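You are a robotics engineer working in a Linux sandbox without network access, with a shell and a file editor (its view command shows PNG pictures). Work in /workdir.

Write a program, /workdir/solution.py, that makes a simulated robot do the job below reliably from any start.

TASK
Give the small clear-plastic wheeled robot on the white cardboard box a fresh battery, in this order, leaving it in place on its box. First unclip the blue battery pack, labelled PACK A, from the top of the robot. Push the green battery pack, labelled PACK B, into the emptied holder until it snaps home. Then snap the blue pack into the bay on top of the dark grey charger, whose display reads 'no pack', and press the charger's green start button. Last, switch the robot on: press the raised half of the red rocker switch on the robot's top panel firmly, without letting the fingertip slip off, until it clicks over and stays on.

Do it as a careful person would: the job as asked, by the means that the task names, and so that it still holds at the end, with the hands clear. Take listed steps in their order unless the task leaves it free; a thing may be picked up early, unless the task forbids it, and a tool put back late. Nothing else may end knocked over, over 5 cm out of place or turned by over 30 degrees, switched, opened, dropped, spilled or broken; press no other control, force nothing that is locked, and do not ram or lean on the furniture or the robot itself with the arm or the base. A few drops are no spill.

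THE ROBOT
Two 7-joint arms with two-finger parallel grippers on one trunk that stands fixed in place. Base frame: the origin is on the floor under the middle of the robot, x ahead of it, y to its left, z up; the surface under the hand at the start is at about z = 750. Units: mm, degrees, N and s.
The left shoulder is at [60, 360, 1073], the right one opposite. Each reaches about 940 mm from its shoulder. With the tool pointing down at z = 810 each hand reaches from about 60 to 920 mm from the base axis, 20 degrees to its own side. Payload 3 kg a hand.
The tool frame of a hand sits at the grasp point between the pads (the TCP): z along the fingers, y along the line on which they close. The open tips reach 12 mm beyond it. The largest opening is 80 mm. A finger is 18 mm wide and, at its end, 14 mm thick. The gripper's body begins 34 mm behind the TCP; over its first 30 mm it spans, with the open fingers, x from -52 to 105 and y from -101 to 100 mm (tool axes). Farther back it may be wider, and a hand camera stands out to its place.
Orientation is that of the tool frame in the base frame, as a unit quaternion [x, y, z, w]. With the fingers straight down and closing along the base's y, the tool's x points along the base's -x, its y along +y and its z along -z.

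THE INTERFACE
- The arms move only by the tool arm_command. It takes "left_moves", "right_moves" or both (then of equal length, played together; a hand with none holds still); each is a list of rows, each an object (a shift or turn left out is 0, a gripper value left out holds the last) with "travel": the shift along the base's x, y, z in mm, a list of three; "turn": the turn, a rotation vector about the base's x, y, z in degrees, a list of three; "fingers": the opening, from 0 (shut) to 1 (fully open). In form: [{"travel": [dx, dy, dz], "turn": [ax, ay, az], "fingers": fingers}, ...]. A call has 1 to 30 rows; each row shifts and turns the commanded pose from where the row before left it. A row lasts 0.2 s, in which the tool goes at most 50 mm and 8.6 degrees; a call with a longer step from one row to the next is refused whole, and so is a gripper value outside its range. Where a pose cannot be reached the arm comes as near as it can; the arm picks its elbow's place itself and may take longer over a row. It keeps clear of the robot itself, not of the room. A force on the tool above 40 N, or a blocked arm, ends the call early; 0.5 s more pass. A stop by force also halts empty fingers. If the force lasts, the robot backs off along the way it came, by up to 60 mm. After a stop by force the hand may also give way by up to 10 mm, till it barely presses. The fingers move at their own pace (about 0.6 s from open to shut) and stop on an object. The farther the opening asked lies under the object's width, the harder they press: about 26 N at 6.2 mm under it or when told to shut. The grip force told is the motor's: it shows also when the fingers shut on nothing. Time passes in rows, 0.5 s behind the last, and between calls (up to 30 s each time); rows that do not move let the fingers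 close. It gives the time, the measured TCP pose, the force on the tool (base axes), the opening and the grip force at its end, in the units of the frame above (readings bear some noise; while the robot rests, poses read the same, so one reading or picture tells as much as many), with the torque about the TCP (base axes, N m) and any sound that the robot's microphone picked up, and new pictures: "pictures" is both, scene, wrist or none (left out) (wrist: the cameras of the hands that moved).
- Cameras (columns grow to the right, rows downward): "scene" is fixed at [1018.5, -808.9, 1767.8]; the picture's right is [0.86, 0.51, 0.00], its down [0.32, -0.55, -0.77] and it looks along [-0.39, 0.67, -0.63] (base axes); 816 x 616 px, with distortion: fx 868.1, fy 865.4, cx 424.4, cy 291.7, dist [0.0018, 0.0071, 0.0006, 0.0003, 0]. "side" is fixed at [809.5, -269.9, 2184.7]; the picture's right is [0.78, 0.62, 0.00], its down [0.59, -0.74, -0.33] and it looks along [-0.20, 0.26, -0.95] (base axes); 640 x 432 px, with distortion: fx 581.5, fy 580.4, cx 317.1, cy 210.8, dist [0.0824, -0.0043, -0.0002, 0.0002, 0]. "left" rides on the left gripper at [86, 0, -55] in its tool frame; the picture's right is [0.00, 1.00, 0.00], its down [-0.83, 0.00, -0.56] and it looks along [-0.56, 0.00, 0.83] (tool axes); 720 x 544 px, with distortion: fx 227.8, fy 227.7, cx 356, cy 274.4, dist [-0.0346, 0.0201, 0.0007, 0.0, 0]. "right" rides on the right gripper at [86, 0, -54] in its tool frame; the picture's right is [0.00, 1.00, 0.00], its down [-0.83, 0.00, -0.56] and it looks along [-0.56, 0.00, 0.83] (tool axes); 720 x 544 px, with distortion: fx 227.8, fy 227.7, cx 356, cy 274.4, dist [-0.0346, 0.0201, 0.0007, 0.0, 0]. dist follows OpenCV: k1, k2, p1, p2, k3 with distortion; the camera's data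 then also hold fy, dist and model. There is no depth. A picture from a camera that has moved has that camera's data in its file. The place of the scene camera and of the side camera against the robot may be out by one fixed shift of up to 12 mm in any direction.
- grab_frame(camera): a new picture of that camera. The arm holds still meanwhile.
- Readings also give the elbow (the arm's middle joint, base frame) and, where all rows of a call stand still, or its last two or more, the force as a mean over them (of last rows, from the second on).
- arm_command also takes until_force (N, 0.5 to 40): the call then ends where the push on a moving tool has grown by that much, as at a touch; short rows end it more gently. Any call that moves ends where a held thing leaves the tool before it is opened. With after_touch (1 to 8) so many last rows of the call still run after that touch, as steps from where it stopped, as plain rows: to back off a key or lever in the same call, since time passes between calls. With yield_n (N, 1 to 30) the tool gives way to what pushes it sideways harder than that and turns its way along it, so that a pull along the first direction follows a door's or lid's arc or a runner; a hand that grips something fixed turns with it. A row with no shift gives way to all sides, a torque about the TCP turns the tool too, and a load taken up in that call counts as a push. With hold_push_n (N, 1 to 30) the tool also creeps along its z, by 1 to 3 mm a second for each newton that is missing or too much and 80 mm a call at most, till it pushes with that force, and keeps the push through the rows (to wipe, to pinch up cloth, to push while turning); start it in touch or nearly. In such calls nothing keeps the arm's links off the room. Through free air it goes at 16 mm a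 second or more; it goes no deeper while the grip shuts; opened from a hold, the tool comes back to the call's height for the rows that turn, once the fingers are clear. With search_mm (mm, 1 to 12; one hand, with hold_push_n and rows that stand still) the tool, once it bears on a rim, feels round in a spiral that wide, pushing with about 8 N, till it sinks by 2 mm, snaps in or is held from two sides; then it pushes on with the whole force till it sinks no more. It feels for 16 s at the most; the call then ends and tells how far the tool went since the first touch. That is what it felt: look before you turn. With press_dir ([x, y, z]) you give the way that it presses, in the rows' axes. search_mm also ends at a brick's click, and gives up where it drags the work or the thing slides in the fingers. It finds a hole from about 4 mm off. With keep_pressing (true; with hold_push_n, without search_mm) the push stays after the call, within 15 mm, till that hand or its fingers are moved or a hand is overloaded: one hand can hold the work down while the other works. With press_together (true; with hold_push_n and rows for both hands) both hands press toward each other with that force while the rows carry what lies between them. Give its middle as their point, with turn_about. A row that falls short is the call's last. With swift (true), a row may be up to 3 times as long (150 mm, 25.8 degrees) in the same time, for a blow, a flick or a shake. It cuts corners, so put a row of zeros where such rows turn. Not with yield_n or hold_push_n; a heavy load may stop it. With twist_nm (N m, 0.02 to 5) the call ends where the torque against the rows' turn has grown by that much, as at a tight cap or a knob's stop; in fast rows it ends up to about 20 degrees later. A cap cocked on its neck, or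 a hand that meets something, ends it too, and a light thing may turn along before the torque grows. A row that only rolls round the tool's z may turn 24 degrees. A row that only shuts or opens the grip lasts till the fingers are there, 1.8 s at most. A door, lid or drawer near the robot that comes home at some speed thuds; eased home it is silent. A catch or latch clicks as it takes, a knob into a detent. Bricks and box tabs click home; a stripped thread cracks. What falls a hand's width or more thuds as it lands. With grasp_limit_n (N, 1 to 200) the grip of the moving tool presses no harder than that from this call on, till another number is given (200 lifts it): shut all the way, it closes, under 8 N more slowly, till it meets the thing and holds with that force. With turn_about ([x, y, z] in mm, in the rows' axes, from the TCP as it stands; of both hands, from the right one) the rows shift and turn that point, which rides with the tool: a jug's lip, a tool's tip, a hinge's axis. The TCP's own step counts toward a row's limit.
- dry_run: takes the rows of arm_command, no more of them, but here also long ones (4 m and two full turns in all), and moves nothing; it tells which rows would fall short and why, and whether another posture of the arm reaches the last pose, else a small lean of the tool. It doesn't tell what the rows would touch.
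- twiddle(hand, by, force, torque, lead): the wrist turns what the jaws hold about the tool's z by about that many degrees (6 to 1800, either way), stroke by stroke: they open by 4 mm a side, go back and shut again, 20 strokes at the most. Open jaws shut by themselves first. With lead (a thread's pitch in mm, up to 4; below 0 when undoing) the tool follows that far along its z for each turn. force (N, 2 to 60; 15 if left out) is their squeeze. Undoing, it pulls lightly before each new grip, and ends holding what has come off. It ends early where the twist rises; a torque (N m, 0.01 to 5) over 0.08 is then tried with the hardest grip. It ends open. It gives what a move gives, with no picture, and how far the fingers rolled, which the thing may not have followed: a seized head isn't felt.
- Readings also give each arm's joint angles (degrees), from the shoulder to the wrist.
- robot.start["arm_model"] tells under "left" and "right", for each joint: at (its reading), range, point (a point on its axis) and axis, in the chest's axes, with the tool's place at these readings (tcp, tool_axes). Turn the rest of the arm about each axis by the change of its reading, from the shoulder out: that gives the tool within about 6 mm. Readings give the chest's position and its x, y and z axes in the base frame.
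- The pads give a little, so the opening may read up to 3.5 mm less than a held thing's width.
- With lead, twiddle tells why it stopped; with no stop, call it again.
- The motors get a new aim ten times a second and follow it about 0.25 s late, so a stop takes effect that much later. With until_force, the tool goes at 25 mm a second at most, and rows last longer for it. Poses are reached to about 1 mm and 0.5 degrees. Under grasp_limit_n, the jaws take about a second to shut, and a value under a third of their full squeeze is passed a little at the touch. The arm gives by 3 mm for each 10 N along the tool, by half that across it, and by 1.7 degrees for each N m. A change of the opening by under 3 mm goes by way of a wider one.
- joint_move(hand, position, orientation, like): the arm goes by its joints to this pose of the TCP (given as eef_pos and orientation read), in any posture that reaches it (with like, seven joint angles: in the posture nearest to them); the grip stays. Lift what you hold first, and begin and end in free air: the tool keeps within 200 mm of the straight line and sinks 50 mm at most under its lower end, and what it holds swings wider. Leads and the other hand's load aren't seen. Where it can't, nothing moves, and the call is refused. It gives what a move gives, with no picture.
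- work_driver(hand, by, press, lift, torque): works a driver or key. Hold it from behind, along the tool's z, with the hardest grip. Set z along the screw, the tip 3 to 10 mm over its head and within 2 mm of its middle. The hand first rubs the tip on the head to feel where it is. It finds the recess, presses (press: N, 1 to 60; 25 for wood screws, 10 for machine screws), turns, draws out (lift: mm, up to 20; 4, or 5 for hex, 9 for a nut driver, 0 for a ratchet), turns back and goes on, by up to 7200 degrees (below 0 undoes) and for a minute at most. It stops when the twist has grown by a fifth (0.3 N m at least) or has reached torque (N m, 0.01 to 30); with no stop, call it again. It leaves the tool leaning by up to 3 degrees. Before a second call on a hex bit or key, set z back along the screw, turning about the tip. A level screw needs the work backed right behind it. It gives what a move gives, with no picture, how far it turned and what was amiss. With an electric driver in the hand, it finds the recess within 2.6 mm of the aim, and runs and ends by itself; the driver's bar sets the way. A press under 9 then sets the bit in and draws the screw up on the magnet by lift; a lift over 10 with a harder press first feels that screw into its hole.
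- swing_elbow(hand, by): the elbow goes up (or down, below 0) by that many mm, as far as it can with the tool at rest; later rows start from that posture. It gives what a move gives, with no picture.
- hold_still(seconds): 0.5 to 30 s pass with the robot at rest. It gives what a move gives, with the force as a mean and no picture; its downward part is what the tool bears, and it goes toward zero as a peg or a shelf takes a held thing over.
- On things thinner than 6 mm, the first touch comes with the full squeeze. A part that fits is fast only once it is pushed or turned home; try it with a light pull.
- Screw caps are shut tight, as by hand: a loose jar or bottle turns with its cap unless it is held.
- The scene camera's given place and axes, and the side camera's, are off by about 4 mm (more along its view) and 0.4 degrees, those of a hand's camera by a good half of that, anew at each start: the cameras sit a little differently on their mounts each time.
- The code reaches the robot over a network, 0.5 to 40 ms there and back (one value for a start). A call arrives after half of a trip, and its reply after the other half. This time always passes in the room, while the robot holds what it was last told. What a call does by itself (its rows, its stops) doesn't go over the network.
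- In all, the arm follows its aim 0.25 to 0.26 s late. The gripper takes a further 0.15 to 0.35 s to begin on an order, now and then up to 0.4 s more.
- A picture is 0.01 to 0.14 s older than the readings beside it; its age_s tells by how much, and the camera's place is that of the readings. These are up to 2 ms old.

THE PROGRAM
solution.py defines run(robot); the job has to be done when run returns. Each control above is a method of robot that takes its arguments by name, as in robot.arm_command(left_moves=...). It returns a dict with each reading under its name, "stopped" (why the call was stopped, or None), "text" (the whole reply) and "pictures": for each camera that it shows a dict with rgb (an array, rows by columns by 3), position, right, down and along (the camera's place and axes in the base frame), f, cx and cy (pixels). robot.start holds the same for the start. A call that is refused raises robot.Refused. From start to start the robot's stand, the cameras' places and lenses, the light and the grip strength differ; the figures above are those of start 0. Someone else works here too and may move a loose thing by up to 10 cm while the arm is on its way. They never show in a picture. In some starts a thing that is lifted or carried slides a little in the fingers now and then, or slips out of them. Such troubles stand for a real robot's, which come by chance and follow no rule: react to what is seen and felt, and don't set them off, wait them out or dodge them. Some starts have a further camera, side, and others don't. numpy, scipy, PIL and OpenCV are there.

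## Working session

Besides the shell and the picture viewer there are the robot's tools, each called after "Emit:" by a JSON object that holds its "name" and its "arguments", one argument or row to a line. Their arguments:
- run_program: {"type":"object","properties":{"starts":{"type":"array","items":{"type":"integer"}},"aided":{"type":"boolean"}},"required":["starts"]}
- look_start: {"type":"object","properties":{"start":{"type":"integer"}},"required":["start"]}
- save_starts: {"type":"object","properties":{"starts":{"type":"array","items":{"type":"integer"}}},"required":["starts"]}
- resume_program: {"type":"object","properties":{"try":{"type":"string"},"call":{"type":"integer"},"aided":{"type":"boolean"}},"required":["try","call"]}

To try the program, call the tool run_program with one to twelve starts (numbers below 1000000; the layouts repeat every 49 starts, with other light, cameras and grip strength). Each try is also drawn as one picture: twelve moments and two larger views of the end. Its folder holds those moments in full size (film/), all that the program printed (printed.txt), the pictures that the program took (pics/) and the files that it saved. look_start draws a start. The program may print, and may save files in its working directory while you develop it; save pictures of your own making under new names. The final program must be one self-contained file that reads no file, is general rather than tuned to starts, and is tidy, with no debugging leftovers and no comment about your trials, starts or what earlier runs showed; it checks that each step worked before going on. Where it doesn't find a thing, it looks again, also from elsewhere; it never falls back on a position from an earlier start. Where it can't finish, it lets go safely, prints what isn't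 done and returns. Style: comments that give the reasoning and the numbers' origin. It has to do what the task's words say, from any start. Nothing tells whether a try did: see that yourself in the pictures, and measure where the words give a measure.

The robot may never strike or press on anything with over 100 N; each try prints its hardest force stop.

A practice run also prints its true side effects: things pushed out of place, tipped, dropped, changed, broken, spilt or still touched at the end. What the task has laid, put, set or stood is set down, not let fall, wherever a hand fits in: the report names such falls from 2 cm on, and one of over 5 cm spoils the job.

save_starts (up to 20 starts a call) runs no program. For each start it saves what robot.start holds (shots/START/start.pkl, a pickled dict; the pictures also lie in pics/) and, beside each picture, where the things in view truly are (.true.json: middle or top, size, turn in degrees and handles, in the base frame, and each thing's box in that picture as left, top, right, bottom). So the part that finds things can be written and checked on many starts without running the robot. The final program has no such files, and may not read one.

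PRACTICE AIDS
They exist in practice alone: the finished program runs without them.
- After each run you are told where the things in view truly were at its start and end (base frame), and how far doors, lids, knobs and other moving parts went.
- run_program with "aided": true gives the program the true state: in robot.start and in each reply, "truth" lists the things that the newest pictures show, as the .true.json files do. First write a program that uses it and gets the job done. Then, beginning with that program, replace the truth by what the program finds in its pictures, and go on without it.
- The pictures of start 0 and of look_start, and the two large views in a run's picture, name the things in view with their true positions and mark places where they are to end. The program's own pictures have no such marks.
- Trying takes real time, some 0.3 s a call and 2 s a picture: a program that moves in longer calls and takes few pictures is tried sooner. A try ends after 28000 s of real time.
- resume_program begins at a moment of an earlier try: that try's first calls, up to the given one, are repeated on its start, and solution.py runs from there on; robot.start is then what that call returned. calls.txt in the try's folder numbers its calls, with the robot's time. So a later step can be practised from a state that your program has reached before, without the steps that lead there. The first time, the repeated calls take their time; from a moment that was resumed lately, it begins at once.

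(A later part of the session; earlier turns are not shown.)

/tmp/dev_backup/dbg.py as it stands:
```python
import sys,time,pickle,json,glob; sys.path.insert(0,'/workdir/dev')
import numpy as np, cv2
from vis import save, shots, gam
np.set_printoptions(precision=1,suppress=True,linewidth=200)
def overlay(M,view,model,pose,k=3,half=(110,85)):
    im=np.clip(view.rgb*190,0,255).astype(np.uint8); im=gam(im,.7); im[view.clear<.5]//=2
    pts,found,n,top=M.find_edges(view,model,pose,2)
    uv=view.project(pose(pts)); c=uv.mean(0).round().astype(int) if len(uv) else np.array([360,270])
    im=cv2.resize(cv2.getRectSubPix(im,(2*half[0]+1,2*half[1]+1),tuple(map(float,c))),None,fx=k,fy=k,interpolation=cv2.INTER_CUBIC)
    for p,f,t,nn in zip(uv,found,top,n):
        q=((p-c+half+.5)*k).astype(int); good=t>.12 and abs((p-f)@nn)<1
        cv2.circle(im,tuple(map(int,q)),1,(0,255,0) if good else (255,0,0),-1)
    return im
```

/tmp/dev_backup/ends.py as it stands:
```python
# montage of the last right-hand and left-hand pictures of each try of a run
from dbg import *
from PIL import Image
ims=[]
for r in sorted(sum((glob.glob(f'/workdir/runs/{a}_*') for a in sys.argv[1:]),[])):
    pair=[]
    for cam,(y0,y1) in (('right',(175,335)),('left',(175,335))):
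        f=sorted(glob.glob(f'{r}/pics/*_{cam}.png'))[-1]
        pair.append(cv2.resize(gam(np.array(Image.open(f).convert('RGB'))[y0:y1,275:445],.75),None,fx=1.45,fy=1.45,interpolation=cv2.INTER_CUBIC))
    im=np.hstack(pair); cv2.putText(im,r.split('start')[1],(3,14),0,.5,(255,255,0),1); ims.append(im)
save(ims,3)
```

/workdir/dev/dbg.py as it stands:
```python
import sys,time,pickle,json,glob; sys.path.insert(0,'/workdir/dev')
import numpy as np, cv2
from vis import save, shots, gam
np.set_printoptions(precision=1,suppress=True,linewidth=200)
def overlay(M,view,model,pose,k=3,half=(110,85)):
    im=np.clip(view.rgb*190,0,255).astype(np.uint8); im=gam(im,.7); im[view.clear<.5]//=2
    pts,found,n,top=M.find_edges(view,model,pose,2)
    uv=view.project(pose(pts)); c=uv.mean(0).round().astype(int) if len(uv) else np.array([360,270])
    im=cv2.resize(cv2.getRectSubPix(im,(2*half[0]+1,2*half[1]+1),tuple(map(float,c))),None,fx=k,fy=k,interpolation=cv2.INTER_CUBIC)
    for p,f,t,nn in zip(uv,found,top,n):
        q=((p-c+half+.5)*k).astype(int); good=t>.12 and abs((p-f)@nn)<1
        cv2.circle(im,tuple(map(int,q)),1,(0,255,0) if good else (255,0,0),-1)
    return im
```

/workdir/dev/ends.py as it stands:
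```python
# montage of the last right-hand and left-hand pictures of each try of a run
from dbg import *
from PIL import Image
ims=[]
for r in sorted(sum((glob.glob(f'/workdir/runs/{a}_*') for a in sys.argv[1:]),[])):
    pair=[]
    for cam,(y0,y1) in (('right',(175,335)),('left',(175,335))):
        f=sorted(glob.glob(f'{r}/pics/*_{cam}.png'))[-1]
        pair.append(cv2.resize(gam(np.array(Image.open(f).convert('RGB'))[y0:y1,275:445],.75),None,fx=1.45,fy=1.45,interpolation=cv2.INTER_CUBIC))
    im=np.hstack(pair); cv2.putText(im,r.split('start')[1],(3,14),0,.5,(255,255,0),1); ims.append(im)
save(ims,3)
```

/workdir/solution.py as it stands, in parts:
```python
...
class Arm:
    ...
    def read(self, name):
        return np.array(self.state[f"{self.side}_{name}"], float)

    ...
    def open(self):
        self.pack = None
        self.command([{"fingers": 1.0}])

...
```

Emit:
{"name": "run_program", "arguments": {
  "starts": [4901,9811,14731,71993,190402,238761,352218,468135,540977,619344,733506,951862]
}}

```text
start 4901: the program ran to its end; ended at 227 s after 154 calls; force stops 0; side effects: none; picture: runs/070_start4901/film.png
truly, at the start (base frame, mm): wheeled chassis middle [881.0, 238.0, 857.0], turned -90.0 degrees; pack charger middle [663.0, -250.0, 774.0], turned -90.0 degrees; charger start button middle [633.0, -289.0, 785.0], slid to -0.0 (shut 0.0, open 2.0); chassis power switch middle [858.0, 266.0, 924.0], turned to -12.0 degrees (shut -12.0, open 12.0); roller button middle [854.0, 246.0, 922.0], slid to -0.0 (shut 0.0, open 2.0); kick button middle [854.0, 226.0, 922.0], slid to -0.0 (shut 0.0, open 2.0); orange ball middle [625.0, 230.0, 785.0], turned -90.0 degrees; speed dial middle [857.0, 200.0, 928.0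], turned to 0.0 degrees (shut 0.0, open 270.0); zero button middle [886.0, 262.0, 922.0], slid to -0.0 (shut 0.0, open 2.0); blue spare wheel middle [610.0, 365.0, 758.0], turned -90.0 degrees; wooden gear middle [808.0, 281.0, 837.0], turned to 0.0 degrees (shut 0.0, open 360.0); parts dish middle [625.0, 230.0, 767.0], turned -90.0 degrees; pack charger plug middle [790.0, -410.0, 835.0], turned -90.0 degrees
truly, at the end (base frame, mm): wheeled chassis middle [882.0, 238.0, 857.0], turned -90.0 degrees; pack charger middle [662.0, -250.0, 774.0], turned -90.0 degrees; charger start button middle [633.0, -289.0, 785.0], slid to -0.0 (shut 0.0, open 2.0); chassis power switch middle [859.0, 266.0, 924.0], turned to 12.0 degrees (shut -12.0, open 12.0); board on its block middle [610.0, -440.0, 757.0], turned -90.0 degrees; blue spare wheel middle [610.0, 365.0, 758.0], turned -90.0 degrees; motor lead middle [591.0, -343.0, 751.0], turned -65.0 degrees; white spare wheel middle [635.0, 440.0, 758.0], turned -90.0 degrees; orange ball middle [625.0, 230.0, 785.0], turned -90.0 degrees; battery pack middle [687.0, -250.0, 800.0], turned -90.0 degrees; soldering iron middle [702.0, -580.0, 791.0], turned 0.0 degrees; pack charger plug middle [790.0, -410.0, 835.0], turned -90.0 degrees; parts dish middle [625.0, 230.0, 767.0], turned -90.0 degrees
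truly, parts that move: charger start button slides from 0 (shut) to 2 (open) mm: -0 at the start, -0 to 2 on the way, -0 at the end; chassis power switch turns from -12 (shut) to 12 (open) degrees: -12 at the start, -12 to 12 on the way, 12 at the end; roller button slides from 0 (shut) to 2 (open) mm: -0 at the start, -0 to -0 on the way, -0 at the end; kick button slides from 0 (shut) to 2 (open) mm: -0 at the start, -0 to -0 on the way, -0 at the end; speed dial turns from 0 (shut) to 270 (open) degrees: 0 at the start, 0 to 0 on the way, 0 at the end; zero button slides from 0 (shut) to 2 (open) mm: -0 at the start, -0 to -0 on the way, -0 at the end; wooden gear turns from 0 (shut) to 360 (open) degrees: 0 at the start, 0 to 0 on the way, 0 at the end; dribbler roller turns from 0 (shut) to 360 (open) degrees: -0 at the start, -0 to -0 on the way, -0 at the end
Done: pack B is in the robot, pack A is charging and the robot is on.

start 9811: the program ran to its end; ended at 223 s after 152 calls; force stops 0; side effects: none; picture: runs/070_start9811/film.png
truly, at the start (base frame, mm): wheeled chassis middle [881.0, 238.0, 857.0], turned -90.0 degrees; pack charger middle [662.0, -250.0, 774.0], turned -90.0 degrees; charger start button middle [633.0, -289.0, 785.0], slid to -0.0 (shut 0.0, open 2.0); chassis power switch middle [858.0, 266.0, 924.0], turned to -12.0 degrees (shut -12.0, open 12.0); spare battery pack middle [625.0, -115.0, 763.0], turned -66.0 degrees
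truly, at the end (base frame, mm): wheeled chassis middle [882.0, 237.0, 857.0], turned -90.0 degrees; pack charger middle [662.0, -250.0, 774.0], turned -90.0 degrees; charger start button middle [632.0, -289.0, 785.0], slid to -0.0 (shut 0.0, open 2.0); chassis power switch middle [859.0, 265.0, 924.0], turned to 12.0 degrees (shut -12.0, open 12.0); blue spare wheel middle [610.0, 365.0, 758.0], turned -90.0 degrees; board on its block middle [610.0, -440.0, 757.0], turned -90.0 degrees; motor lead middle [591.0, -343.0, 751.0], turned -65.0 degrees; white spare wheel middle [635.0, 440.0, 758.0], turned -90.0 degrees; orange ball middle [625.0, 230.0, 785.0], turned -90.0 degrees; battery pack middle [686.0, -250.0, 800.0], turned -90.0 degrees; soldering iron middle [701.0, -580.0, 791.0], turned 0.0 degrees; pack charger plug middle [790.0, -410.0, 835.0], turned -90.0 degrees; parts dish middle [625.0, 230.0, 767.0], turned -90.0 degrees
truly, parts that move: charger start button slides from 0 (shut) to 2 (open) mm: -0 at the start, -0 to 2 on the way, -0 at the end; chassis power switch turns from -12 (shut) to 12 (open) degrees: -12 at the start, -12 to 12 on the way, 12 at the end; speed dial turns from 0 (shut) to 270 (open) degrees: 0 at the start, 0 to 0 on the way, 0 at the end; kick button slides from 0 (shut) to 2 (open) mm: -0 at the start, -0 to -0 on the way, -0 at the end; roller button slides from 0 (shut) to 2 (open) mm: -0 at the start, -0 to -0 on the way, -0 at the end; zero button slides from 0 (shut) to 2 (open) mm: -0 at the start, -0 to -0 on the way, -0 at the end; wooden gear turns from 0 (shut) to 360 (open) degrees: 0 at the start, 0 to 0 on the way, 0 at the end; dribbler roller turns from 0 (shut) to 360 (open) degrees: -0 at the start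, -0 to -0 on the way, -0 at the end
Done: pack B is in the robot, pack A is charging and the robot is on.

start 14731: the program ran to its end; ended at 233 s after 160 calls; force stops 0; side effects: none; picture: runs/070_start14731/film.png
truly, at the start (base frame, mm): wheeled chassis middle [881.0, 288.0, 857.0], turned -90.0 degrees; pack charger middle [662.0, -200.0, 774.0], turned -90.0 degrees; charger start button middle [633.0, -239.0, 785.0], slid to -0.0 (shut 0.0, open 2.0); chassis power switch middle [858.0, 316.0, 924.0], turned to -12.0 degrees (shut -12.0, open 12.0); speed dial middle [857.0, 250.0, 928.0], turned to 0.0 degrees (shut 0.0, open 270.0); kick button middle [854.0, 276.0, 922.0], slid to -0.0 (shut 0.0, open 2.0); roller button middle [854.0, 296.0, 922.0], slid to -0.0 (shut 0.0, open 2.0); orange ball middle [625.0, 280.0, 785.0], turned -90.0 degrees; wooden gear middle [808.0, 331.0, 837.0], turned to 0.0 degrees (shut 0.0, open 360.0); battery pack middle [924.0, 282.0, 930.0], turned -90.0 degrees; dribbler roller middle [810.0, 279.0, 828.0], turned to -0.0 degrees (shut 0.0, open 360.0); wheel brush middle [620.0, 175.0, 767.0], turned -10.0 degrees; parts dish middle [625.0, 280.0, 767.0], turned -90.0 degrees
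truly, at the end (base frame, mm): wheeled chassis middle [882.0, 288.0, 857.0], turned -90.0 degrees; pack charger middle [662.0, -200.0, 774.0], turned -90.0 degrees; charger start button middle [633.0, -239.0, 785.0], slid to -0.0 (shut 0.0, open 2.0); chassis power switch middle [859.0, 316.0, 924.0], turned to 12.0 degrees (shut -12.0, open 12.0); blue spare wheel middle [610.0, 415.0, 758.0], turned -90.0 degrees; orange ball middle [625.0, 280.0, 785.0], turned -90.0 degrees; board on its block middle [610.0, -390.0, 757.0], turned -90.0 degrees; white spare wheel middle [635.0, 490.0, 758.0], turned -90.0 degrees; motor lead middle [591.0, -293.0, 751.0], turned -65.0 degrees; soldering iron middle [701.0, -530.0, 791.0], turned 0.0 degrees; parts dish middle [625.0, 280.0, 767.0], turned -90.0 degrees; pack charger plug middle [790.0, -360.0, 835.0], turned -90.0 degrees; soldering switch middle [630.0, -698.0, 829.0], turned to -12.0 degrees (shut -12.0, open 12.0)
truly, parts that move: charger start button slides from 0 (shut) to 2 (open) mm: -0 at the start, -0 to 2 on the way, -0 at the end; chassis power switch turns from -12 (shut) to 12 (open) degrees: -12 at the start, -12 to 12 on the way, 12 at the end; speed dial turns from 0 (shut) to 270 (open) degrees: 0 at the start, 0 to 0 on the way, 0 at the end; kick button slides from 0 (shut) to 2 (open) mm: -0 at the start, -0 to -0 on the way, -0 at the end; roller button slides from 0 (shut) to 2 (open) mm: -0 at the start, -0 to -0 on the way, -0 at the end; wooden gear turns from 0 (shut) to 360 (open) degrees: 0 at the start, 0 to 0 on the way, 0 at the end; dribbler roller turns from 0 (shut) to 360 (open) degrees: -0 at the start, -0 to -0 on the way, -0 at the end; zero button slides from 0 (shut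) to 2 (open) mm: -0 at the start, -0 to -0 on the way, -0 at the end
Done: pack B is in the robot, pack A is charging and the robot is on.

start 71993: the program ran to its end; ended at 228 s after 156 calls; force stops 0; side effects: none; picture: runs/070_start71993/film.png
truly, at the start (base frame, mm): wheeled chassis middle [881.0, 288.0, 857.0], turned -90.0 degrees; pack charger middle [662.0, -200.0, 774.0], turned -90.0 degrees; charger start button middle [633.0, -239.0, 785.0], slid to -0.0 (shut 0.0, open 2.0); chassis power switch middle [858.0, 316.0, 924.0], turned to -12.0 degrees (shut -12.0, open 12.0); motor lead middle [591.0, -293.0, 751.0], turned -65.0 degrees; spare battery pack middle [625.0, -65.0, 763.0], turned -66.0 degrees; pack charger plug middle [790.0, -360.0, 835.0], turned -90.0 degrees
truly, at the end (base frame, mm): wheeled chassis middle [882.0, 288.0, 857.0], turned -90.0 degrees; pack charger middle [661.0, -200.0, 774.0], turned -90.0 degrees; charger start button middle [632.0, -239.0, 785.0], slid to -0.0 (shut 0.0, open 2.0); chassis power switch middle [859.0, 316.0, 924.0], turned to 12.0 degrees (shut -12.0, open 12.0); blue spare wheel middle [610.0, 415.0, 758.0], turned -90.0 degrees; board on its block middle [610.0, -390.0, 757.0], turned -90.0 degrees; orange ball middle [625.0, 280.0, 785.0], turned -90.0 degrees; motor lead middle [591.0, -293.0, 751.0], turned -65.0 degrees; white spare wheel middle [635.0, 490.0, 758.0], turned -90.0 degrees; soldering iron middle [701.0, -530.0, 791.0], turned 0.0 degrees; parts dish middle [625.0, 280.0, 767.0], turned -90.0 degrees; pack charger plug middle [790.0, -360.0, 835.0], turned -90.0 degrees; soldering switch middle [630.0, -698.0, 829.0], turned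 to -12.0 degrees (shut -12.0, open 12.0)
truly, parts that move: charger start button slides from 0 (shut) to 2 (open) mm: -0 at the start, -0 to 2 on the way, -0 at the end; chassis power switch turns from -12 (shut) to 12 (open) degrees: -12 at the start, -12 to 12 on the way, 12 at the end; soldering switch turns from -12 (shut) to 12 (open) degrees: -12 at the start, -12 to -12 on the way, -12 at the end; speed dial turns from 0 (shut) to 270 (open) degrees: 0 at the start, 0 to 0 on the way, 0 at the end; kick button slides from 0 (shut) to 2 (open) mm: -0 at the start, -0 to -0 on the way, -0 at the end; roller button slides from 0 (shut) to 2 (open) mm: -0 at the start, -0 to -0 on the way, -0 at the end; zero button slides from 0 (shut) to 2 (open) mm: -0 at the start, -0 to -0 on the way, -0 at the end; dribbler roller turns from 0 (shut) to 360 (open) degrees: -0 at the start, -0 to -0 on the way, -0 at the end
Done: pack B is in the robot, pack A is charging and the robot is on.

start 190402: the program ran to its end; ended at 281 s after 197 calls; force stops 0; side effects: none; picture: runs/070_start190402/film.png
truly, at the start (base frame, mm): wheeled chassis middle [881.0, 288.0, 857.0], turned -90.0 degrees; pack charger middle [662.0, -200.0, 774.0], turned -90.0 degrees; charger start button middle [633.0, -239.0, 785.0], slid to -0.0 (shut 0.0, open 2.0); chassis power switch middle [858.0, 316.0, 924.0], turned to -12.0 degrees (shut -12.0, open 12.0)
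truly, at the end (base frame, mm): wheeled chassis middle [885.0, 288.0, 857.0], turned -90.0 degrees; pack charger middle [662.0, -200.0, 774.0], turned -90.0 degrees; charger start button middle [632.0, -239.0, 785.0], slid to -0.0 (shut 0.0, open 2.0); chassis power switch middle [861.0, 316.0, 924.0], turned to 12.0 degrees (shut -12.0, open 12.0); blue spare wheel middle [610.0, 415.0, 758.0], turned -90.0 degrees; board on its block middle [610.0, -390.0, 757.0], turned -90.0 degrees; orange ball middle [625.0, 280.0, 785.0], turned -90.0 degrees; motor lead middle [591.0, -293.0, 751.0], turned -65.0 degrees; soldering iron middle [701.0, -530.0, 791.0], turned 0.0 degrees; white spare wheel middle [635.0, 490.0, 758.0], turned -90.0 degrees; parts dish middle [625.0, 280.0, 767.0], turned -90.0 degrees; pack charger plug middle [790.0, -360.0, 835.0], turned -90.0 degrees; soldering switch middle [630.0, -698.0, 829.0], turned to -12.0 degrees (shut -12.0, open 12.0)
truly, parts that move: charger start button slides from 0 (shut) to 2 (open) mm: -0 at the start, -0 to 2 on the way, -0 at the end; chassis power switch turns from -12 (shut) to 12 (open) degrees: -12 at the start, -12 to 12 on the way, 12 at the end; soldering switch turns from -12 (shut) to 12 (open) degrees: -12 at the start, -12 to -12 on the way, -12 at the end; speed dial turns from 0 (shut) to 270 (open) degrees: 0 at the start, 0 to 0 on the way, 0 at the end; kick button slides from 0 (shut) to 2 (open) mm: -0 at the start, -0 to -0 on the way, -0 at the end; roller button slides from 0 (shut) to 2 (open) mm: -0 at the start, -0 to -0 on the way, -0 at the end; zero button slides from 0 (shut) to 2 (open) mm: -0 at the start, -0 to -0 on the way, -0 at the end; dribbler roller turns from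 0 (shut) to 360 (open) degrees: -0 at the start, -0 to -0 on the way, -0 at the end
Done: pack B is in the robot, pack A is charging and the robot is on.

start 238761: the program ran to its end; ended at 232 s after 158 calls; force stops 0; side effects: none; picture: runs/070_start238761/film.png
truly, at the start (base frame, mm): wheeled chassis middle [831.0, 288.0, 857.0], turned -90.0 degrees; pack charger middle [612.0, -200.0, 774.0], turned -90.0 degrees; charger start button middle [583.0, -239.0, 785.0], slid to -0.0 (shut 0.0, open 2.0); chassis power switch middle [808.0, 316.0, 924.0], turned to -12.0 degrees (shut -12.0, open 12.0); speed dial middle [807.0, 250.0, 928.0], turned to 0.0 degrees (shut 0.0, open 270.0); kick button middle [804.0, 276.0, 922.0], slid to -0.0 (shut 0.0, open 2.0); roller button middle [804.0, 296.0, 922.0], slid to -0.0 (shut 0.0, open 2.0)
truly, at the end (base frame, mm): wheeled chassis middle [832.0, 287.0, 857.0], turned -90.0 degrees; pack charger middle [612.0, -200.0, 774.0], turned -90.0 degrees; charger start button middle [583.0, -239.0, 785.0], slid to -0.0 (shut 0.0, open 2.0); chassis power switch middle [809.0, 316.0, 924.0], turned to 12.0 degrees (shut -12.0, open 12.0); blue spare wheel middle [560.0, 415.0, 758.0], turned -90.0 degrees; board on its block middle [560.0, -390.0, 757.0], turned -90.0 degrees; orange ball middle [575.0, 280.0, 785.0], turned -90.0 degrees; soldering iron middle [651.0, -530.0, 791.0], turned 0.0 degrees; white spare wheel middle [585.0, 490.0, 758.0], turned -90.0 degrees; motor lead middle [541.0, -293.0, 751.0], turned -65.0 degrees; parts dish middle [575.0, 280.0, 767.0], turned -90.0 degrees; pack charger plug middle [740.0, -360.0, 835.0], turned -90.0 degrees; roller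 button middle [805.0, 296.0, 922.0], slid to -0.0 (shut 0.0, open 2.0); battery pack middle [637.0, -200.0, 800.0], turned -90.0 degrees; wooden gear middle [759.0, 331.0, 837.0], turned to 0.0 degrees (shut 0.0, open 360.0); soldering switch middle [580.0, -698.0, 829.0], turned to -12.0 degrees (shut -12.0, open 12.0)
truly, parts that move: charger start button slides from 0 (shut) to 2 (open) mm: -0 at the start, -0 to 2 on the way, -0 at the end; chassis power switch turns from -12 (shut) to 12 (open) degrees: -12 at the start, -12 to 12 on the way, 12 at the end; speed dial turns from 0 (shut) to 270 (open) degrees: 0 at the start, 0 to 0 on the way, 0 at the end; kick button slides from 0 (shut) to 2 (open) mm: -0 at the start, -0 to -0 on the way, -0 at the end; roller button slides from 0 (shut) to 2 (open) mm: -0 at the start, -0 to -0 on the way, -0 at the end; soldering switch turns from -12 (shut) to 12 (open) degrees: -12 at the start, -12 to -12 on the way, -12 at the end; zero button slides from 0 (shut) to 2 (open) mm: -0 at the start, -0 to -0 on the way, -0 at the end; dribbler roller turns from 0 (shut) to 360 (open) degrees: -0 at the start, -0 to -0 on the way, -0 at the end
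Done: pack B is in the robot, pack A is charging and the robot is on.

start 352218: the program ran to its end; ended at 223 s after 137 calls; force stops 0; side effects: none; picture: runs/070_start352218/film.png
truly, at the start (base frame, mm): wheeled chassis middle [881.0, 238.0, 857.0], turned -90.0 degrees; pack charger middle [662.0, -250.0, 774.0], turned -90.0 degrees; charger start button middle [633.0, -289.0, 785.0], slid to -0.0 (shut 0.0, open 2.0); chassis power switch middle [858.0, 266.0, 924.0], turned to -12.0 degrees (shut -12.0, open 12.0); pack charger plug middle [790.0, -410.0, 835.0], turned -90.0 degrees
truly, at the end (base frame, mm): wheeled chassis middle [882.0, 238.0, 857.0], turned -90.0 degrees; pack charger middle [662.0, -250.0, 774.0], turned -90.0 degrees; charger start button middle [632.0, -289.0, 785.0], slid to -0.0 (shut 0.0, open 2.0); chassis power switch middle [859.0, 267.0, 924.0], turned to 12.0 degrees (shut -12.0, open 12.0); board on its block middle [610.0, -440.0, 757.0], turned -90.0 degrees; blue spare wheel middle [610.0, 365.0, 758.0], turned -90.0 degrees; motor lead middle [591.0, -343.0, 751.0], turned -65.0 degrees; white spare wheel middle [635.0, 440.0, 758.0], turned -90.0 degrees; orange ball middle [625.0, 230.0, 785.0], turned -90.0 degrees; battery pack middle [686.0, -250.0, 800.0], turned -90.0 degrees; soldering iron middle [701.0, -580.0, 791.0], turned 0.0 degrees; pack charger plug middle [790.0, -410.0, 835.0], turned -90.0 degrees; parts dish middle [625.0, 230.0, 767.0], turned -90.0 degrees
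truly, parts that move: charger start button slides from 0 (shut) to 2 (open) mm: -0 at the start, -0 to 2 on the way, -0 at the end; chassis power switch turns from -12 (shut) to 12 (open) degrees: -12 at the start, -12 to 12 on the way, 12 at the end; speed dial turns from 0 (shut) to 270 (open) degrees: 0 at the start, 0 to 0 on the way, 0 at the end; kick button slides from 0 (shut) to 2 (open) mm: -0 at the start, -0 to -0 on the way, -0 at the end; roller button slides from 0 (shut) to 2 (open) mm: -0 at the start, -0 to -0 on the way, -0 at the end; zero button slides from 0 (shut) to 2 (open) mm: -0 at the start, -0 to -0 on the way, -0 at the end; wooden gear turns from 0 (shut) to 360 (open) degrees: 0 at the start, 0 to 0 on the way, -0 at the end; dribbler roller turns from 0 (shut) to 360 (open) degrees: -0 at the start, -0 to -0 on the way, 0 at the end
Done: pack B is in the robot, pack A is charging and the robot is on.

start 468135: the program ran to its end; ended at 220 s after 153 calls; force stops 0; side effects: none; picture: runs/070_start468135/film.png
truly, at the start (base frame, mm): wheeled chassis middle [831.0, 338.0, 857.0], turned -90.0 degrees; pack charger middle [613.0, -150.0, 774.0], turned -90.0 degrees; charger start button middle [583.0, -189.0, 785.0], slid to -0.0 (shut 0.0, open 2.0); chassis power switch middle [808.0, 366.0, 924.0], turned to -12.0 degrees (shut -12.0, open 12.0); roller button middle [804.0, 346.0, 922.0], slid to -0.0 (shut 0.0, open 2.0); kick button middle [804.0, 326.0, 922.0], slid to -0.0 (shut 0.0, open 2.0); speed dial middle [807.0, 300.0, 928.0], turned to 0.0 degrees (shut 0.0, open 270.0); zero button middle [836.0, 362.0, 922.0], slid to -0.0 (shut 0.0, open 2.0); wooden gear middle [758.0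, 381.0, 837.0], turned to 0.0 degrees (shut 0.0, open 360.0); orange ball middle [575.0, 330.0, 785.0], turned -90.0 degrees; battery pack middle [874.0, 332.0, 930.0], turned -90.0 degrees; dribbler roller middle [760.0, 330.0, 828.0], turned to -0.0 degrees (shut 0.0, open 360.0); parts dish middle [575.0, 330.0, 767.0], turned -90.0 degrees; blue spare wheel middle [560.0, 465.0, 758.0], turned -90.0 degrees
truly, at the end (base frame, mm): wheeled chassis middle [832.0, 339.0, 857.0], turned -90.0 degrees; pack charger middle [612.0, -150.0, 774.0], turned -90.0 degrees; charger start button middle [583.0, -189.0, 785.0], slid to -0.0 (shut 0.0, open 2.0); chassis power switch middle [809.0, 367.0, 924.0], turned to 12.0 degrees (shut -12.0, open 12.0); orange ball middle [575.0, 330.0, 785.0], turned -90.0 degrees; soldering iron middle [652.0, -480.0, 791.0], turned 0.0 degrees; blue spare wheel middle [560.0, 465.0, 758.0], turned -90.0 degrees; board on its block middle [560.0, -340.0, 757.0], turned -90.0 degrees; parts dish middle [575.0, 330.0, 767.0], turned -90.0 degrees; soldering switch middle [580.0, -648.0, 829.0], turned to -12.0 degrees (shut -12.0, open 12.0); white spare wheel middle [585.0, 540.0, 758.0], turned -90.0 degrees; roller button middle [805.0, 347.0, 922.0], slid to -0.0 (shut 0.0, open 2.0); kick button middle [805.0, 327.0, 922.0], slid to -0.0 (shut 0.0, open 2.0); pack charger plug middle [740.0, -310.0, 835.0], turned -90.0 degrees; wheel brush middle [570.0, 225.0, 767.0], turned -10.0 degrees; motor lead middle [541.0, -243.0, 751.0], turned -65.0 degrees
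truly, parts that move: charger start button slides from 0 (shut) to 2 (open) mm: -0 at the start, -0 to 2 on the way, -0 at the end; chassis power switch turns from -12 (shut) to 12 (open) degrees: -12 at the start, -12 to 12 on the way, 12 at the end; roller button slides from 0 (shut) to 2 (open) mm: -0 at the start, -0 to -0 on the way, -0 at the end; kick button slides from 0 (shut) to 2 (open) mm: -0 at the start, -0 to -0 on the way, -0 at the end; speed dial turns from 0 (shut) to 270 (open) degrees: 0 at the start, 0 to 0 on the way, 0 at the end; zero button slides from 0 (shut) to 2 (open) mm: -0 at the start, -0 to -0 on the way, -0 at the end; wooden gear turns from 0 (shut) to 360 (open) degrees: 0 at the start, 0 to 0 on the way, 0 at the end; dribbler roller turns from 0 (shut) to 360 (open) degrees: -0 at the start, -0 to -0 on the way, -0 at the end
Done: pack B is in the robot, pack A is charging and the robot is on.

start 540977: the program ran to its end; ended at 223 s after 148 calls; force stops 0; side effects: none; picture: runs/070_start540977/film.png
truly, at the start (base frame, mm): wheeled chassis middle [881.0, 288.0, 857.0], turned -90.0 degrees; pack charger middle [662.0, -200.0, 774.0], turned -90.0 degrees; charger start button middle [633.0, -239.0, 785.0], slid to -0.0 (shut 0.0, open 2.0); chassis power switch middle [858.0, 316.0, 924.0], turned to -12.0 degrees (shut -12.0, open 12.0)
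truly, at the end (base frame, mm): wheeled chassis middle [881.0, 288.0, 857.0], turned -90.0 degrees; pack charger middle [662.0, -200.0, 774.0], turned -90.0 degrees; charger start button middle [633.0, -239.0, 785.0], slid to -0.0 (shut 0.0, open 2.0); chassis power switch middle [858.0, 316.0, 924.0], turned to 12.0 degrees (shut -12.0, open 12.0); blue spare wheel middle [610.0, 415.0, 758.0], turned -90.0 degrees; board on its block middle [610.0, -390.0, 757.0], turned -90.0 degrees; orange ball middle [625.0, 280.0, 785.0], turned -90.0 degrees; motor lead middle [591.0, -293.0, 751.0], turned -65.0 degrees; white spare wheel middle [635.0, 490.0, 758.0], turned -90.0 degrees; soldering iron middle [701.0, -530.0, 791.0], turned 0.0 degrees; parts dish middle [625.0, 280.0, 767.0], turned -90.0 degrees; pack charger plug middle [790.0, -360.0, 835.0], turned -90.0 degrees; soldering switch middle [630.0, -698.0, 829.0], turned to -12.0 degrees (shut -12.0, open 12.0)
truly, parts that move: charger start button slides from 0 (shut) to 2 (open) mm: -0 at the start, -0 to 2 on the way, -0 at the end; chassis power switch turns from -12 (shut) to 12 (open) degrees: -12 at the start, -12 to 12 on the way, 12 at the end; soldering switch turns from -12 (shut) to 12 (open) degrees: -12 at the start, -12 to -12 on the way, -12 at the end; speed dial turns from 0 (shut) to 270 (open) degrees: 0 at the start, 0 to 0 on the way, 0 at the end; kick button slides from 0 (shut) to 2 (open) mm: -0 at the start, -0 to -0 on the way, -0 at the end; roller button slides from 0 (shut) to 2 (open) mm: -0 at the start, -0 to -0 on the way, -0 at the end; zero button slides from 0 (shut) to 2 (open) mm: -0 at the start, -0 to -0 on the way, -0 at the end; dribbler roller turns from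 0 (shut) to 360 (open) degrees: -0 at the start, -0 to -0 on the way, 0 at the end
Done: pack B is in the robot, pack A is charging and the robot is on.

start 619344: the program ran to its end; ended at 220 s after 152 calls; force stops 0; side effects: none; picture: runs/070_start619344/film.png
truly, at the start (base frame, mm): wheeled chassis middle [831.0, 288.0, 857.0], turned -90.0 degrees; pack charger middle [612.0, -200.0, 774.0], turned -90.0 degrees; charger start button middle [583.0, -239.0, 785.0], slid to -0.0 (shut 0.0, open 2.0); chassis power switch middle [808.0, 316.0, 924.0], turned to -12.0 degrees (shut -12.0, open 12.0); roller button middle [804.0, 296.0, 922.0], slid to -0.0 (shut 0.0, open 2.0); kick button middle [804.0, 276.0, 922.0], slid to -0.0 (shut 0.0, open 2.0); speed dial middle [807.0, 250.0, 928.0], turned to 0.0 degrees (shut 0.0, open 270.0); orange ball middle [575.0, 280.0, 785.0], turned -90.0 degrees; zero button middle [836.0, 312.0, 922.0], slid to -0.0 (shut 0.0, open 2.0); wooden gear middle [758.0, 331.0, 837.0], turned to 0.0 degrees (shut 0.0, open 360.0); parts dish middle [575.0, 280.0, 767.0], turned -90.0 degrees; dribbler roller middle [760.0, 279.0, 828.0], turned to -0.0 degrees (shut 0.0, open 360.0); battery pack middle [874.0, 282.0, 930.0], turned -90.0 degrees; wheel brush middle [570.0, 175.0, 767.0], turned -10.0 degrees; blue spare wheel middle [560.0, 415.0, 758.0], turned -90.0 degrees; rim roller middle [780.0, 361.0, 826.0], turned to 0.0 degrees (shut 0.0, open 360.0)
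truly, at the end (base frame, mm): wheeled chassis middle [832.0, 287.0, 857.0], turned -90.0 degrees; pack charger middle [612.0, -200.0, 774.0], turned -90.0 degrees; charger start button middle [582.0, -239.0, 785.0], slid to -0.0 (shut 0.0, open 2.0); chassis power switch middle [809.0, 316.0, 924.0], turned to 12.0 degrees (shut -12.0, open 12.0); blue spare wheel middle [560.0, 415.0, 758.0], turned -90.0 degrees; board on its block middle [560.0, -390.0, 757.0], turned -90.0 degrees; orange ball middle [575.0, 280.0, 785.0], turned -90.0 degrees; soldering iron middle [651.0, -530.0, 791.0], turned 0.0 degrees; white spare wheel middle [585.0, 490.0, 758.0], turned -90.0 degrees; motor lead middle [541.0, -293.0, 751.0], turned -65.0 degrees; parts dish middle [575.0, 280.0, 767.0], turned -90.0 degrees; pack charger plug middle [740.0, -360.0, 835.0], turned -90.0 degrees; roller button middle [805.0, 296.0, 922.0], slid to -0.0 (shut 0.0, open 2.0); battery pack middle [636.0, -201.0, 800.0], turned -91.0 degrees; wooden gear middle [758.0, 331.0, 837.0], turned to 0.0 degrees (shut 0.0, open 360.0); soldering switch middle [580.0, -698.0, 829.0], turned to -12.0 degrees (shut -12.0, open 12.0)
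truly, parts that move: charger start button slides from 0 (shut) to 2 (open) mm: -0 at the start, -0 to 2 on the way, -0 at the end; chassis power switch turns from -12 (shut) to 12 (open) degrees: -12 at the start, -12 to 12 on the way, 12 at the end; roller button slides from 0 (shut) to 2 (open) mm: -0 at the start, -0 to -0 on the way, -0 at the end; kick button slides from 0 (shut) to 2 (open) mm: -0 at the start, -0 to -0 on the way, -0 at the end; speed dial turns from 0 (shut) to 270 (open) degrees: 0 at the start, 0 to 0 on the way, 0 at the end; zero button slides from 0 (shut) to 2 (open) mm: -0 at the start, -0 to -0 on the way, -0 at the end; wooden gear turns from 0 (shut) to 360 (open) degrees: 0 at the start, 0 to 0 on the way, 0 at the end; dribbler roller turns from 0 (shut) to 360 (open) degrees: -0 at the start, -0 to -0 on the way, -0 at the end
Done: pack B is in the robot, pack A is charging and the robot is on.

start 733506: the program ran to its end; ended at 222 s after 145 calls; force stops 0; side effects: none; picture: runs/070_start733506/film.png
truly, at the start (base frame, mm): wheeled chassis middle [781.0, 288.0, 857.0], turned -90.0 degrees; pack charger middle [562.0, -200.0, 774.0], turned -90.0 degrees; charger start button middle [533.0, -239.0, 785.0], slid to -0.0 (shut 0.0, open 2.0); chassis power switch middle [758.0, 316.0, 924.0], turned to -12.0 degrees (shut -12.0, open 12.0); roller button middle [754.0, 296.0, 922.0], slid to -0.0 (shut 0.0, open 2.0); kick button middle [754.0, 276.0, 922.0], slid to -0.0 (shut 0.0, open 2.0); speed dial middle [757.0, 250.0, 928.0], turned to 0.0 degrees (shut 0.0, open 270.0); zero button middle [786.0, 312.0, 922.0], slid to -0.0 (shut 0.0, open 2.0); battery pack middle [824.0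, 282.0, 930.0], turned -90.0 degrees; wooden gear middle [708.0, 331.0, 837.0], turned to 0.0 degrees (shut 0.0, open 360.0); dribbler roller middle [710.0, 279.0, 828.0], turned to -0.0 degrees (shut 0.0, open 360.0); spoked wheel middle [730.0, 361.0, 806.0], turned to 0.0 degrees (shut 0.0, open 360.0); kicker plate middle [724.0, 280.0, 802.0], slid to -0.0 (shut 0.0, open 12.0); orange ball middle [525.0, 280.0, 785.0], turned -90.0 degrees
truly, at the end (base frame, mm): wheeled chassis middle [782.0, 288.0, 857.0], turned -90.0 degrees; pack charger middle [563.0, -200.0, 774.0], turned -90.0 degrees; charger start button middle [533.0, -239.0, 785.0], slid to -0.0 (shut 0.0, open 2.0); chassis power switch middle [758.0, 316.0, 924.0], turned to 12.0 degrees (shut -12.0, open 12.0); blue spare wheel middle [510.0, 415.0, 758.0], turned -90.0 degrees; orange ball middle [525.0, 280.0, 785.0], turned -90.0 degrees; board on its block middle [510.0, -390.0, 757.0], turned -90.0 degrees; soldering iron middle [601.0, -530.0, 791.0], turned 0.0 degrees; pack charger plug middle [690.0, -360.0, 835.0], turned -90.0 degrees; white spare wheel middle [535.0, 490.0, 758.0], turned -90.0 degrees; roller button middle [755.0, 296.0, 922.0], slid to -0.0 (shut 0.0, open 2.0); kick button middle [754.0, 276.0, 922.0], slid to -0.0 (shut 0.0, open 2.0); parts dish middle [525.0, 280.0, 767.0], turned -90.0 degrees; motor lead middle [491.0, -293.0, 751.0], turned -65.0 degrees; speed dial middle [757.0, 250.0, 928.0], turned to 0.0 degrees (shut 0.0, open 270.0); zero button middle [787.0, 312.0, 922.0], slid to -0.0 (shut 0.0, open 2.0)
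truly, parts that move: charger start button slides from 0 (shut) to 2 (open) mm: -0 at the start, -0 to 2 on the way, -0 at the end; chassis power switch turns from -12 (shut) to 12 (open) degrees: -12 at the start, -12 to 12 on the way, 12 at the end; roller button slides from 0 (shut) to 2 (open) mm: -0 at the start, -0 to -0 on the way, -0 at the end; kick button slides from 0 (shut) to 2 (open) mm: -0 at the start, -0 to -0 on the way, -0 at the end; speed dial turns from 0 (shut) to 270 (open) degrees: 0 at the start, 0 to 0 on the way, 0 at the end; zero button slides from 0 (shut) to 2 (open) mm: -0 at the start, -0 to -0 on the way, -0 at the end; wooden gear turns from 0 (shut) to 360 (open) degrees: 0 at the start, 0 to 0 on the way, -0 at the end; dribbler roller turns from 0 (shut) to 360 (open) degrees: -0 at the start, -0 to -0 on the way, -0 at the end
Done: pack B is in the robot, pack A is charging and the robot is on.

start 951862: the program ran to its end; ended at 232 s after 156 calls; force stops 0; side effects: none; picture: runs/070_start951862/film.png
truly, at the start (base frame, mm): wheeled chassis middle [881.0, 288.0, 857.0], turned -90.0 degrees; pack charger middle [662.0, -200.0, 774.0], turned -90.0 degrees; charger start button middle [633.0, -239.0, 785.0], slid to -0.0 (shut 0.0, open 2.0); chassis power switch middle [858.0, 316.0, 924.0], turned to -12.0 degrees (shut -12.0, open 12.0); roller button middle [854.0, 296.0, 922.0], slid to -0.0 (shut 0.0, open 2.0); kick button middle [854.0, 276.0, 922.0], slid to -0.0 (shut 0.0, open 2.0); speed dial middle [857.0, 250.0, 928.0], turned to 0.0 degrees (shut 0.0, open 270.0); orange ball middle [625.0, 280.0, 785.0], turned -90.0 degrees; zero button middle [886.0, 312.0, 922.0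], slid to -0.0 (shut 0.0, open 2.0)
truly, at the end (base frame, mm): wheeled chassis middle [882.0, 286.0, 857.0], turned -90.0 degrees; pack charger middle [662.0, -200.0, 774.0], turned -90.0 degrees; charger start button middle [632.0, -239.0, 785.0], slid to -0.0 (shut 0.0, open 2.0); chassis power switch middle [859.0, 315.0, 924.0], turned to 12.0 degrees (shut -12.0, open 12.0); blue spare wheel middle [610.0, 415.0, 758.0], turned -90.0 degrees; board on its block middle [610.0, -390.0, 757.0], turned -90.0 degrees; orange ball middle [625.0, 280.0, 785.0], turned -90.0 degrees; motor lead middle [591.0, -293.0, 751.0], turned -65.0 degrees; soldering iron middle [701.0, -530.0, 791.0], turned 0.0 degrees; white spare wheel middle [635.0, 490.0, 758.0], turned -90.0 degrees; parts dish middle [625.0, 280.0, 767.0], turned -90.0 degrees; pack charger plug middle [790.0, -360.0, 835.0], turned -90.0 degrees; soldering switch middle [630.0, -698.0, 829.0], turned to -12.0 degrees (shut -12.0, open 12.0)
truly, parts that move: charger start button slides from 0 (shut) to 2 (open) mm: -0 at the start, -0 to 2 on the way, -0 at the end; chassis power switch turns from -12 (shut) to 12 (open) degrees: -12 at the start, -12 to 12 on the way, 12 at the end; roller button slides from 0 (shut) to 2 (open) mm: -0 at the start, -0 to -0 on the way, -0 at the end; kick button slides from 0 (shut) to 2 (open) mm: -0 at the start, -0 to -0 on the way, -0 at the end; speed dial turns from 0 (shut) to 270 (open) degrees: 0 at the start, 0 to 0 on the way, 0 at the end; zero button slides from 0 (shut) to 2 (open) mm: -0 at the start, -0 to -0 on the way, -0 at the end; soldering switch turns from -12 (shut) to 12 (open) degrees: -12 at the start, -12 to -12 on the way, -12 at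 the end; dribbler roller turns from 0 (shut) to 360 (open) degrees: -0 at the start, -0 to -0 on the way, -0 at the end
Done: pack B is in the robot, pack A is charging and the robot is on.
```

```bash
cd /workdir && python dev/ends.py 070; awk '$4!="dry_run"{printf "%s:%s ", $1, $2}' runs/070_start190402/calls.txt | cut -c330-1300; echo; ls runs/070_start190402/pics | grep png | tr '\n' ' '
```

```text
4:89.0 55:90.7 56:92.2 57:92.9 58:93.6 59:94.3 60:95.0 61:97.0 62:98.4 63:101.3 64:103.1 65:107.8 66:109.5 67:110.2 68:113.3 69:114.0 70:115.9 71:116.6 72:117.4 73:118.1 74:118.8 75:119.5 76:120.2 77:122.2 78:122.9 79:123.7 80:124.4 81:125.1 82:125.9 83:127.7 84:130.7 85:131.8 86:133.4 87:134.1 88:135.1 89:136.6 90:138.0 91:138.7 92:139.4 93:140.1 94:140.8 95:141.5 96:145.9 97:147.4 98:148.7 99:149.8 100:150.5 102:155.0 103:159.0 104:159.7 107:161.6 108:164.2 109:164.9 110:165.7 111:166.8 112:167.5 113:168.2 114:169.7 115:171.3 116:173.6 117:174.8 118:175.5 119:177.9 120:178.6 121:181.4 122:182.1 123:183.2 124:183.9 125:184.6 126:185.3 127:186.1 128:186.8 129:187.5 130:189.4 131:190.1 132:191.2 133:192.0 134:192.7 135:193.6 136:194.3 137:195.0 138:195.8 139:196.9 140:197.6 141:198.3 142:199.0 143:199.8 144:200.9 145:201.6 146:202.3 147:203.0 148:203.7 149:204.8 150:205.6 151:206.3 152:207.0 153:207.7 154:208.8 155:211.2 156:212.3 157:213.8 158:214.5 159:215

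000_left.png 000_right.png 000_scene.png 000_side.png 005_left.png 008_left.png 011_left.png 027_left.png 035_left.png 044_left.png 062_left.png 065_left.png 067_left.png 084_left.png 086_left.png 107_left.png 122_left.png 127_right.png 143_right.png 145_right.png 147_right.png 186_right.png 196_right.png 198_right.png 212_right.png 216_left.png 229_left.png 
```

View /tmp/v/a.png

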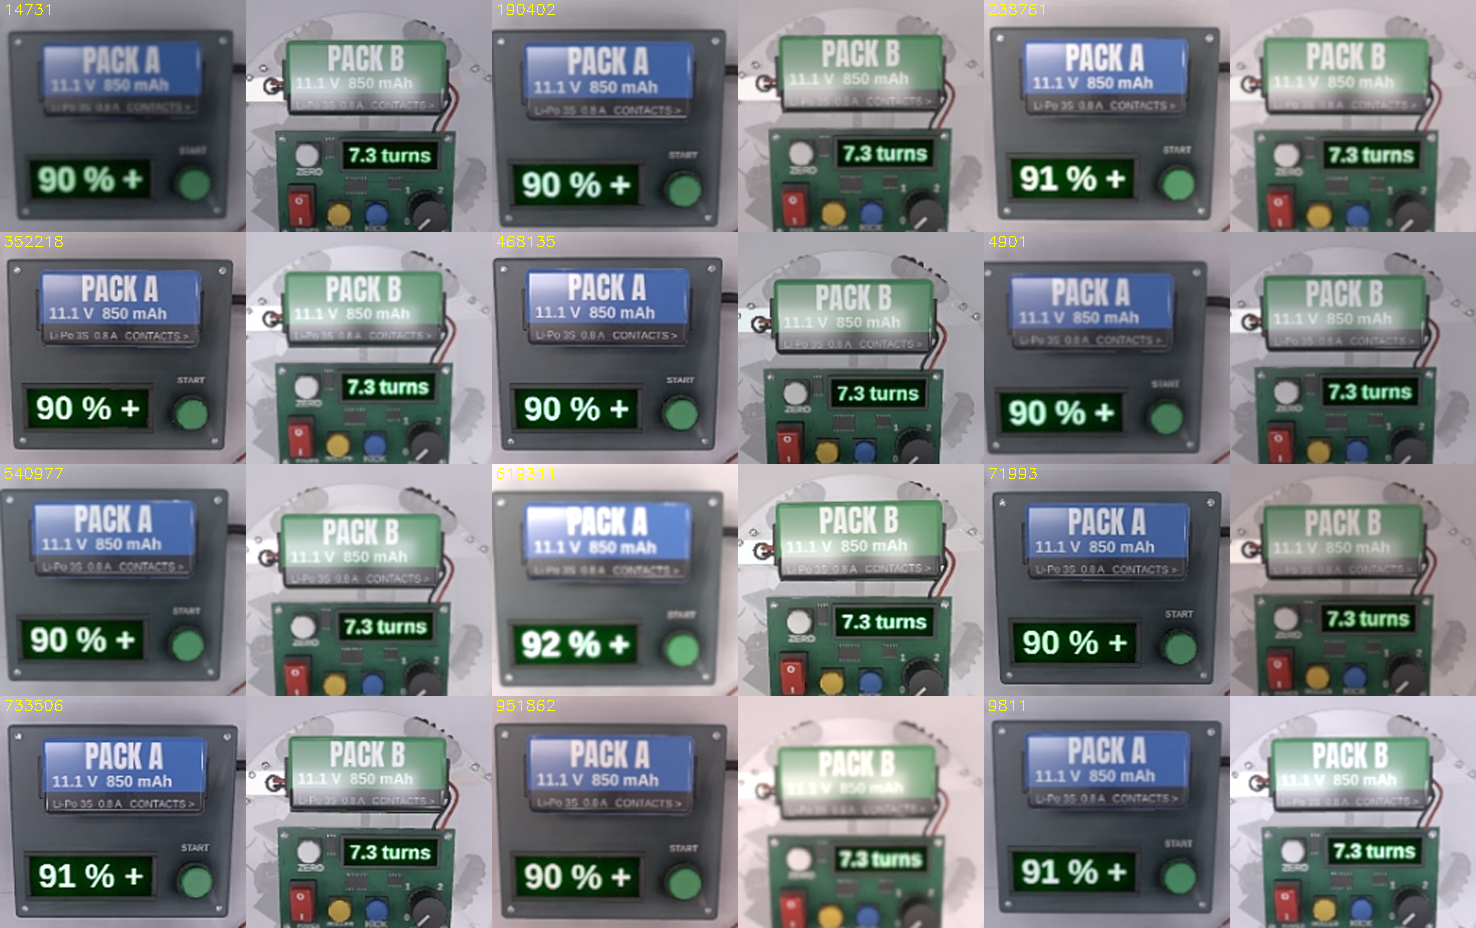

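```bash
cd /workdir && md5sum solution.py dev/cand_070.py && wc -l solution.py && python -c "import ast;ast.parse(open('solution.py').read());print('ok')" && grep -nE "open\(|truth|pickle|imwrite|\.save\(|start [0-9]|trial|debug|TODO" solution.py; ls
```

```text
ac716494e85da2a37c3074ac6a809abf  solution.py
ac716494e85da2a37c3074ac6a809abf  dev/cand_070.py
1222 solution.py
ok
439:    def evidence(trial):
440:        eye = trial.inverse()(view.place)
444:        stripe, lettering = view.sample(view.project(trial(lines)))[0].mean((1, 2))
619:    def open(self):
955:            hand.open()
991:        arm.open()
1067:        arm.open()
1178:                arm.open()
1201:                    arm.open()
dev
pics
runs
shots
solution.py
start0
```

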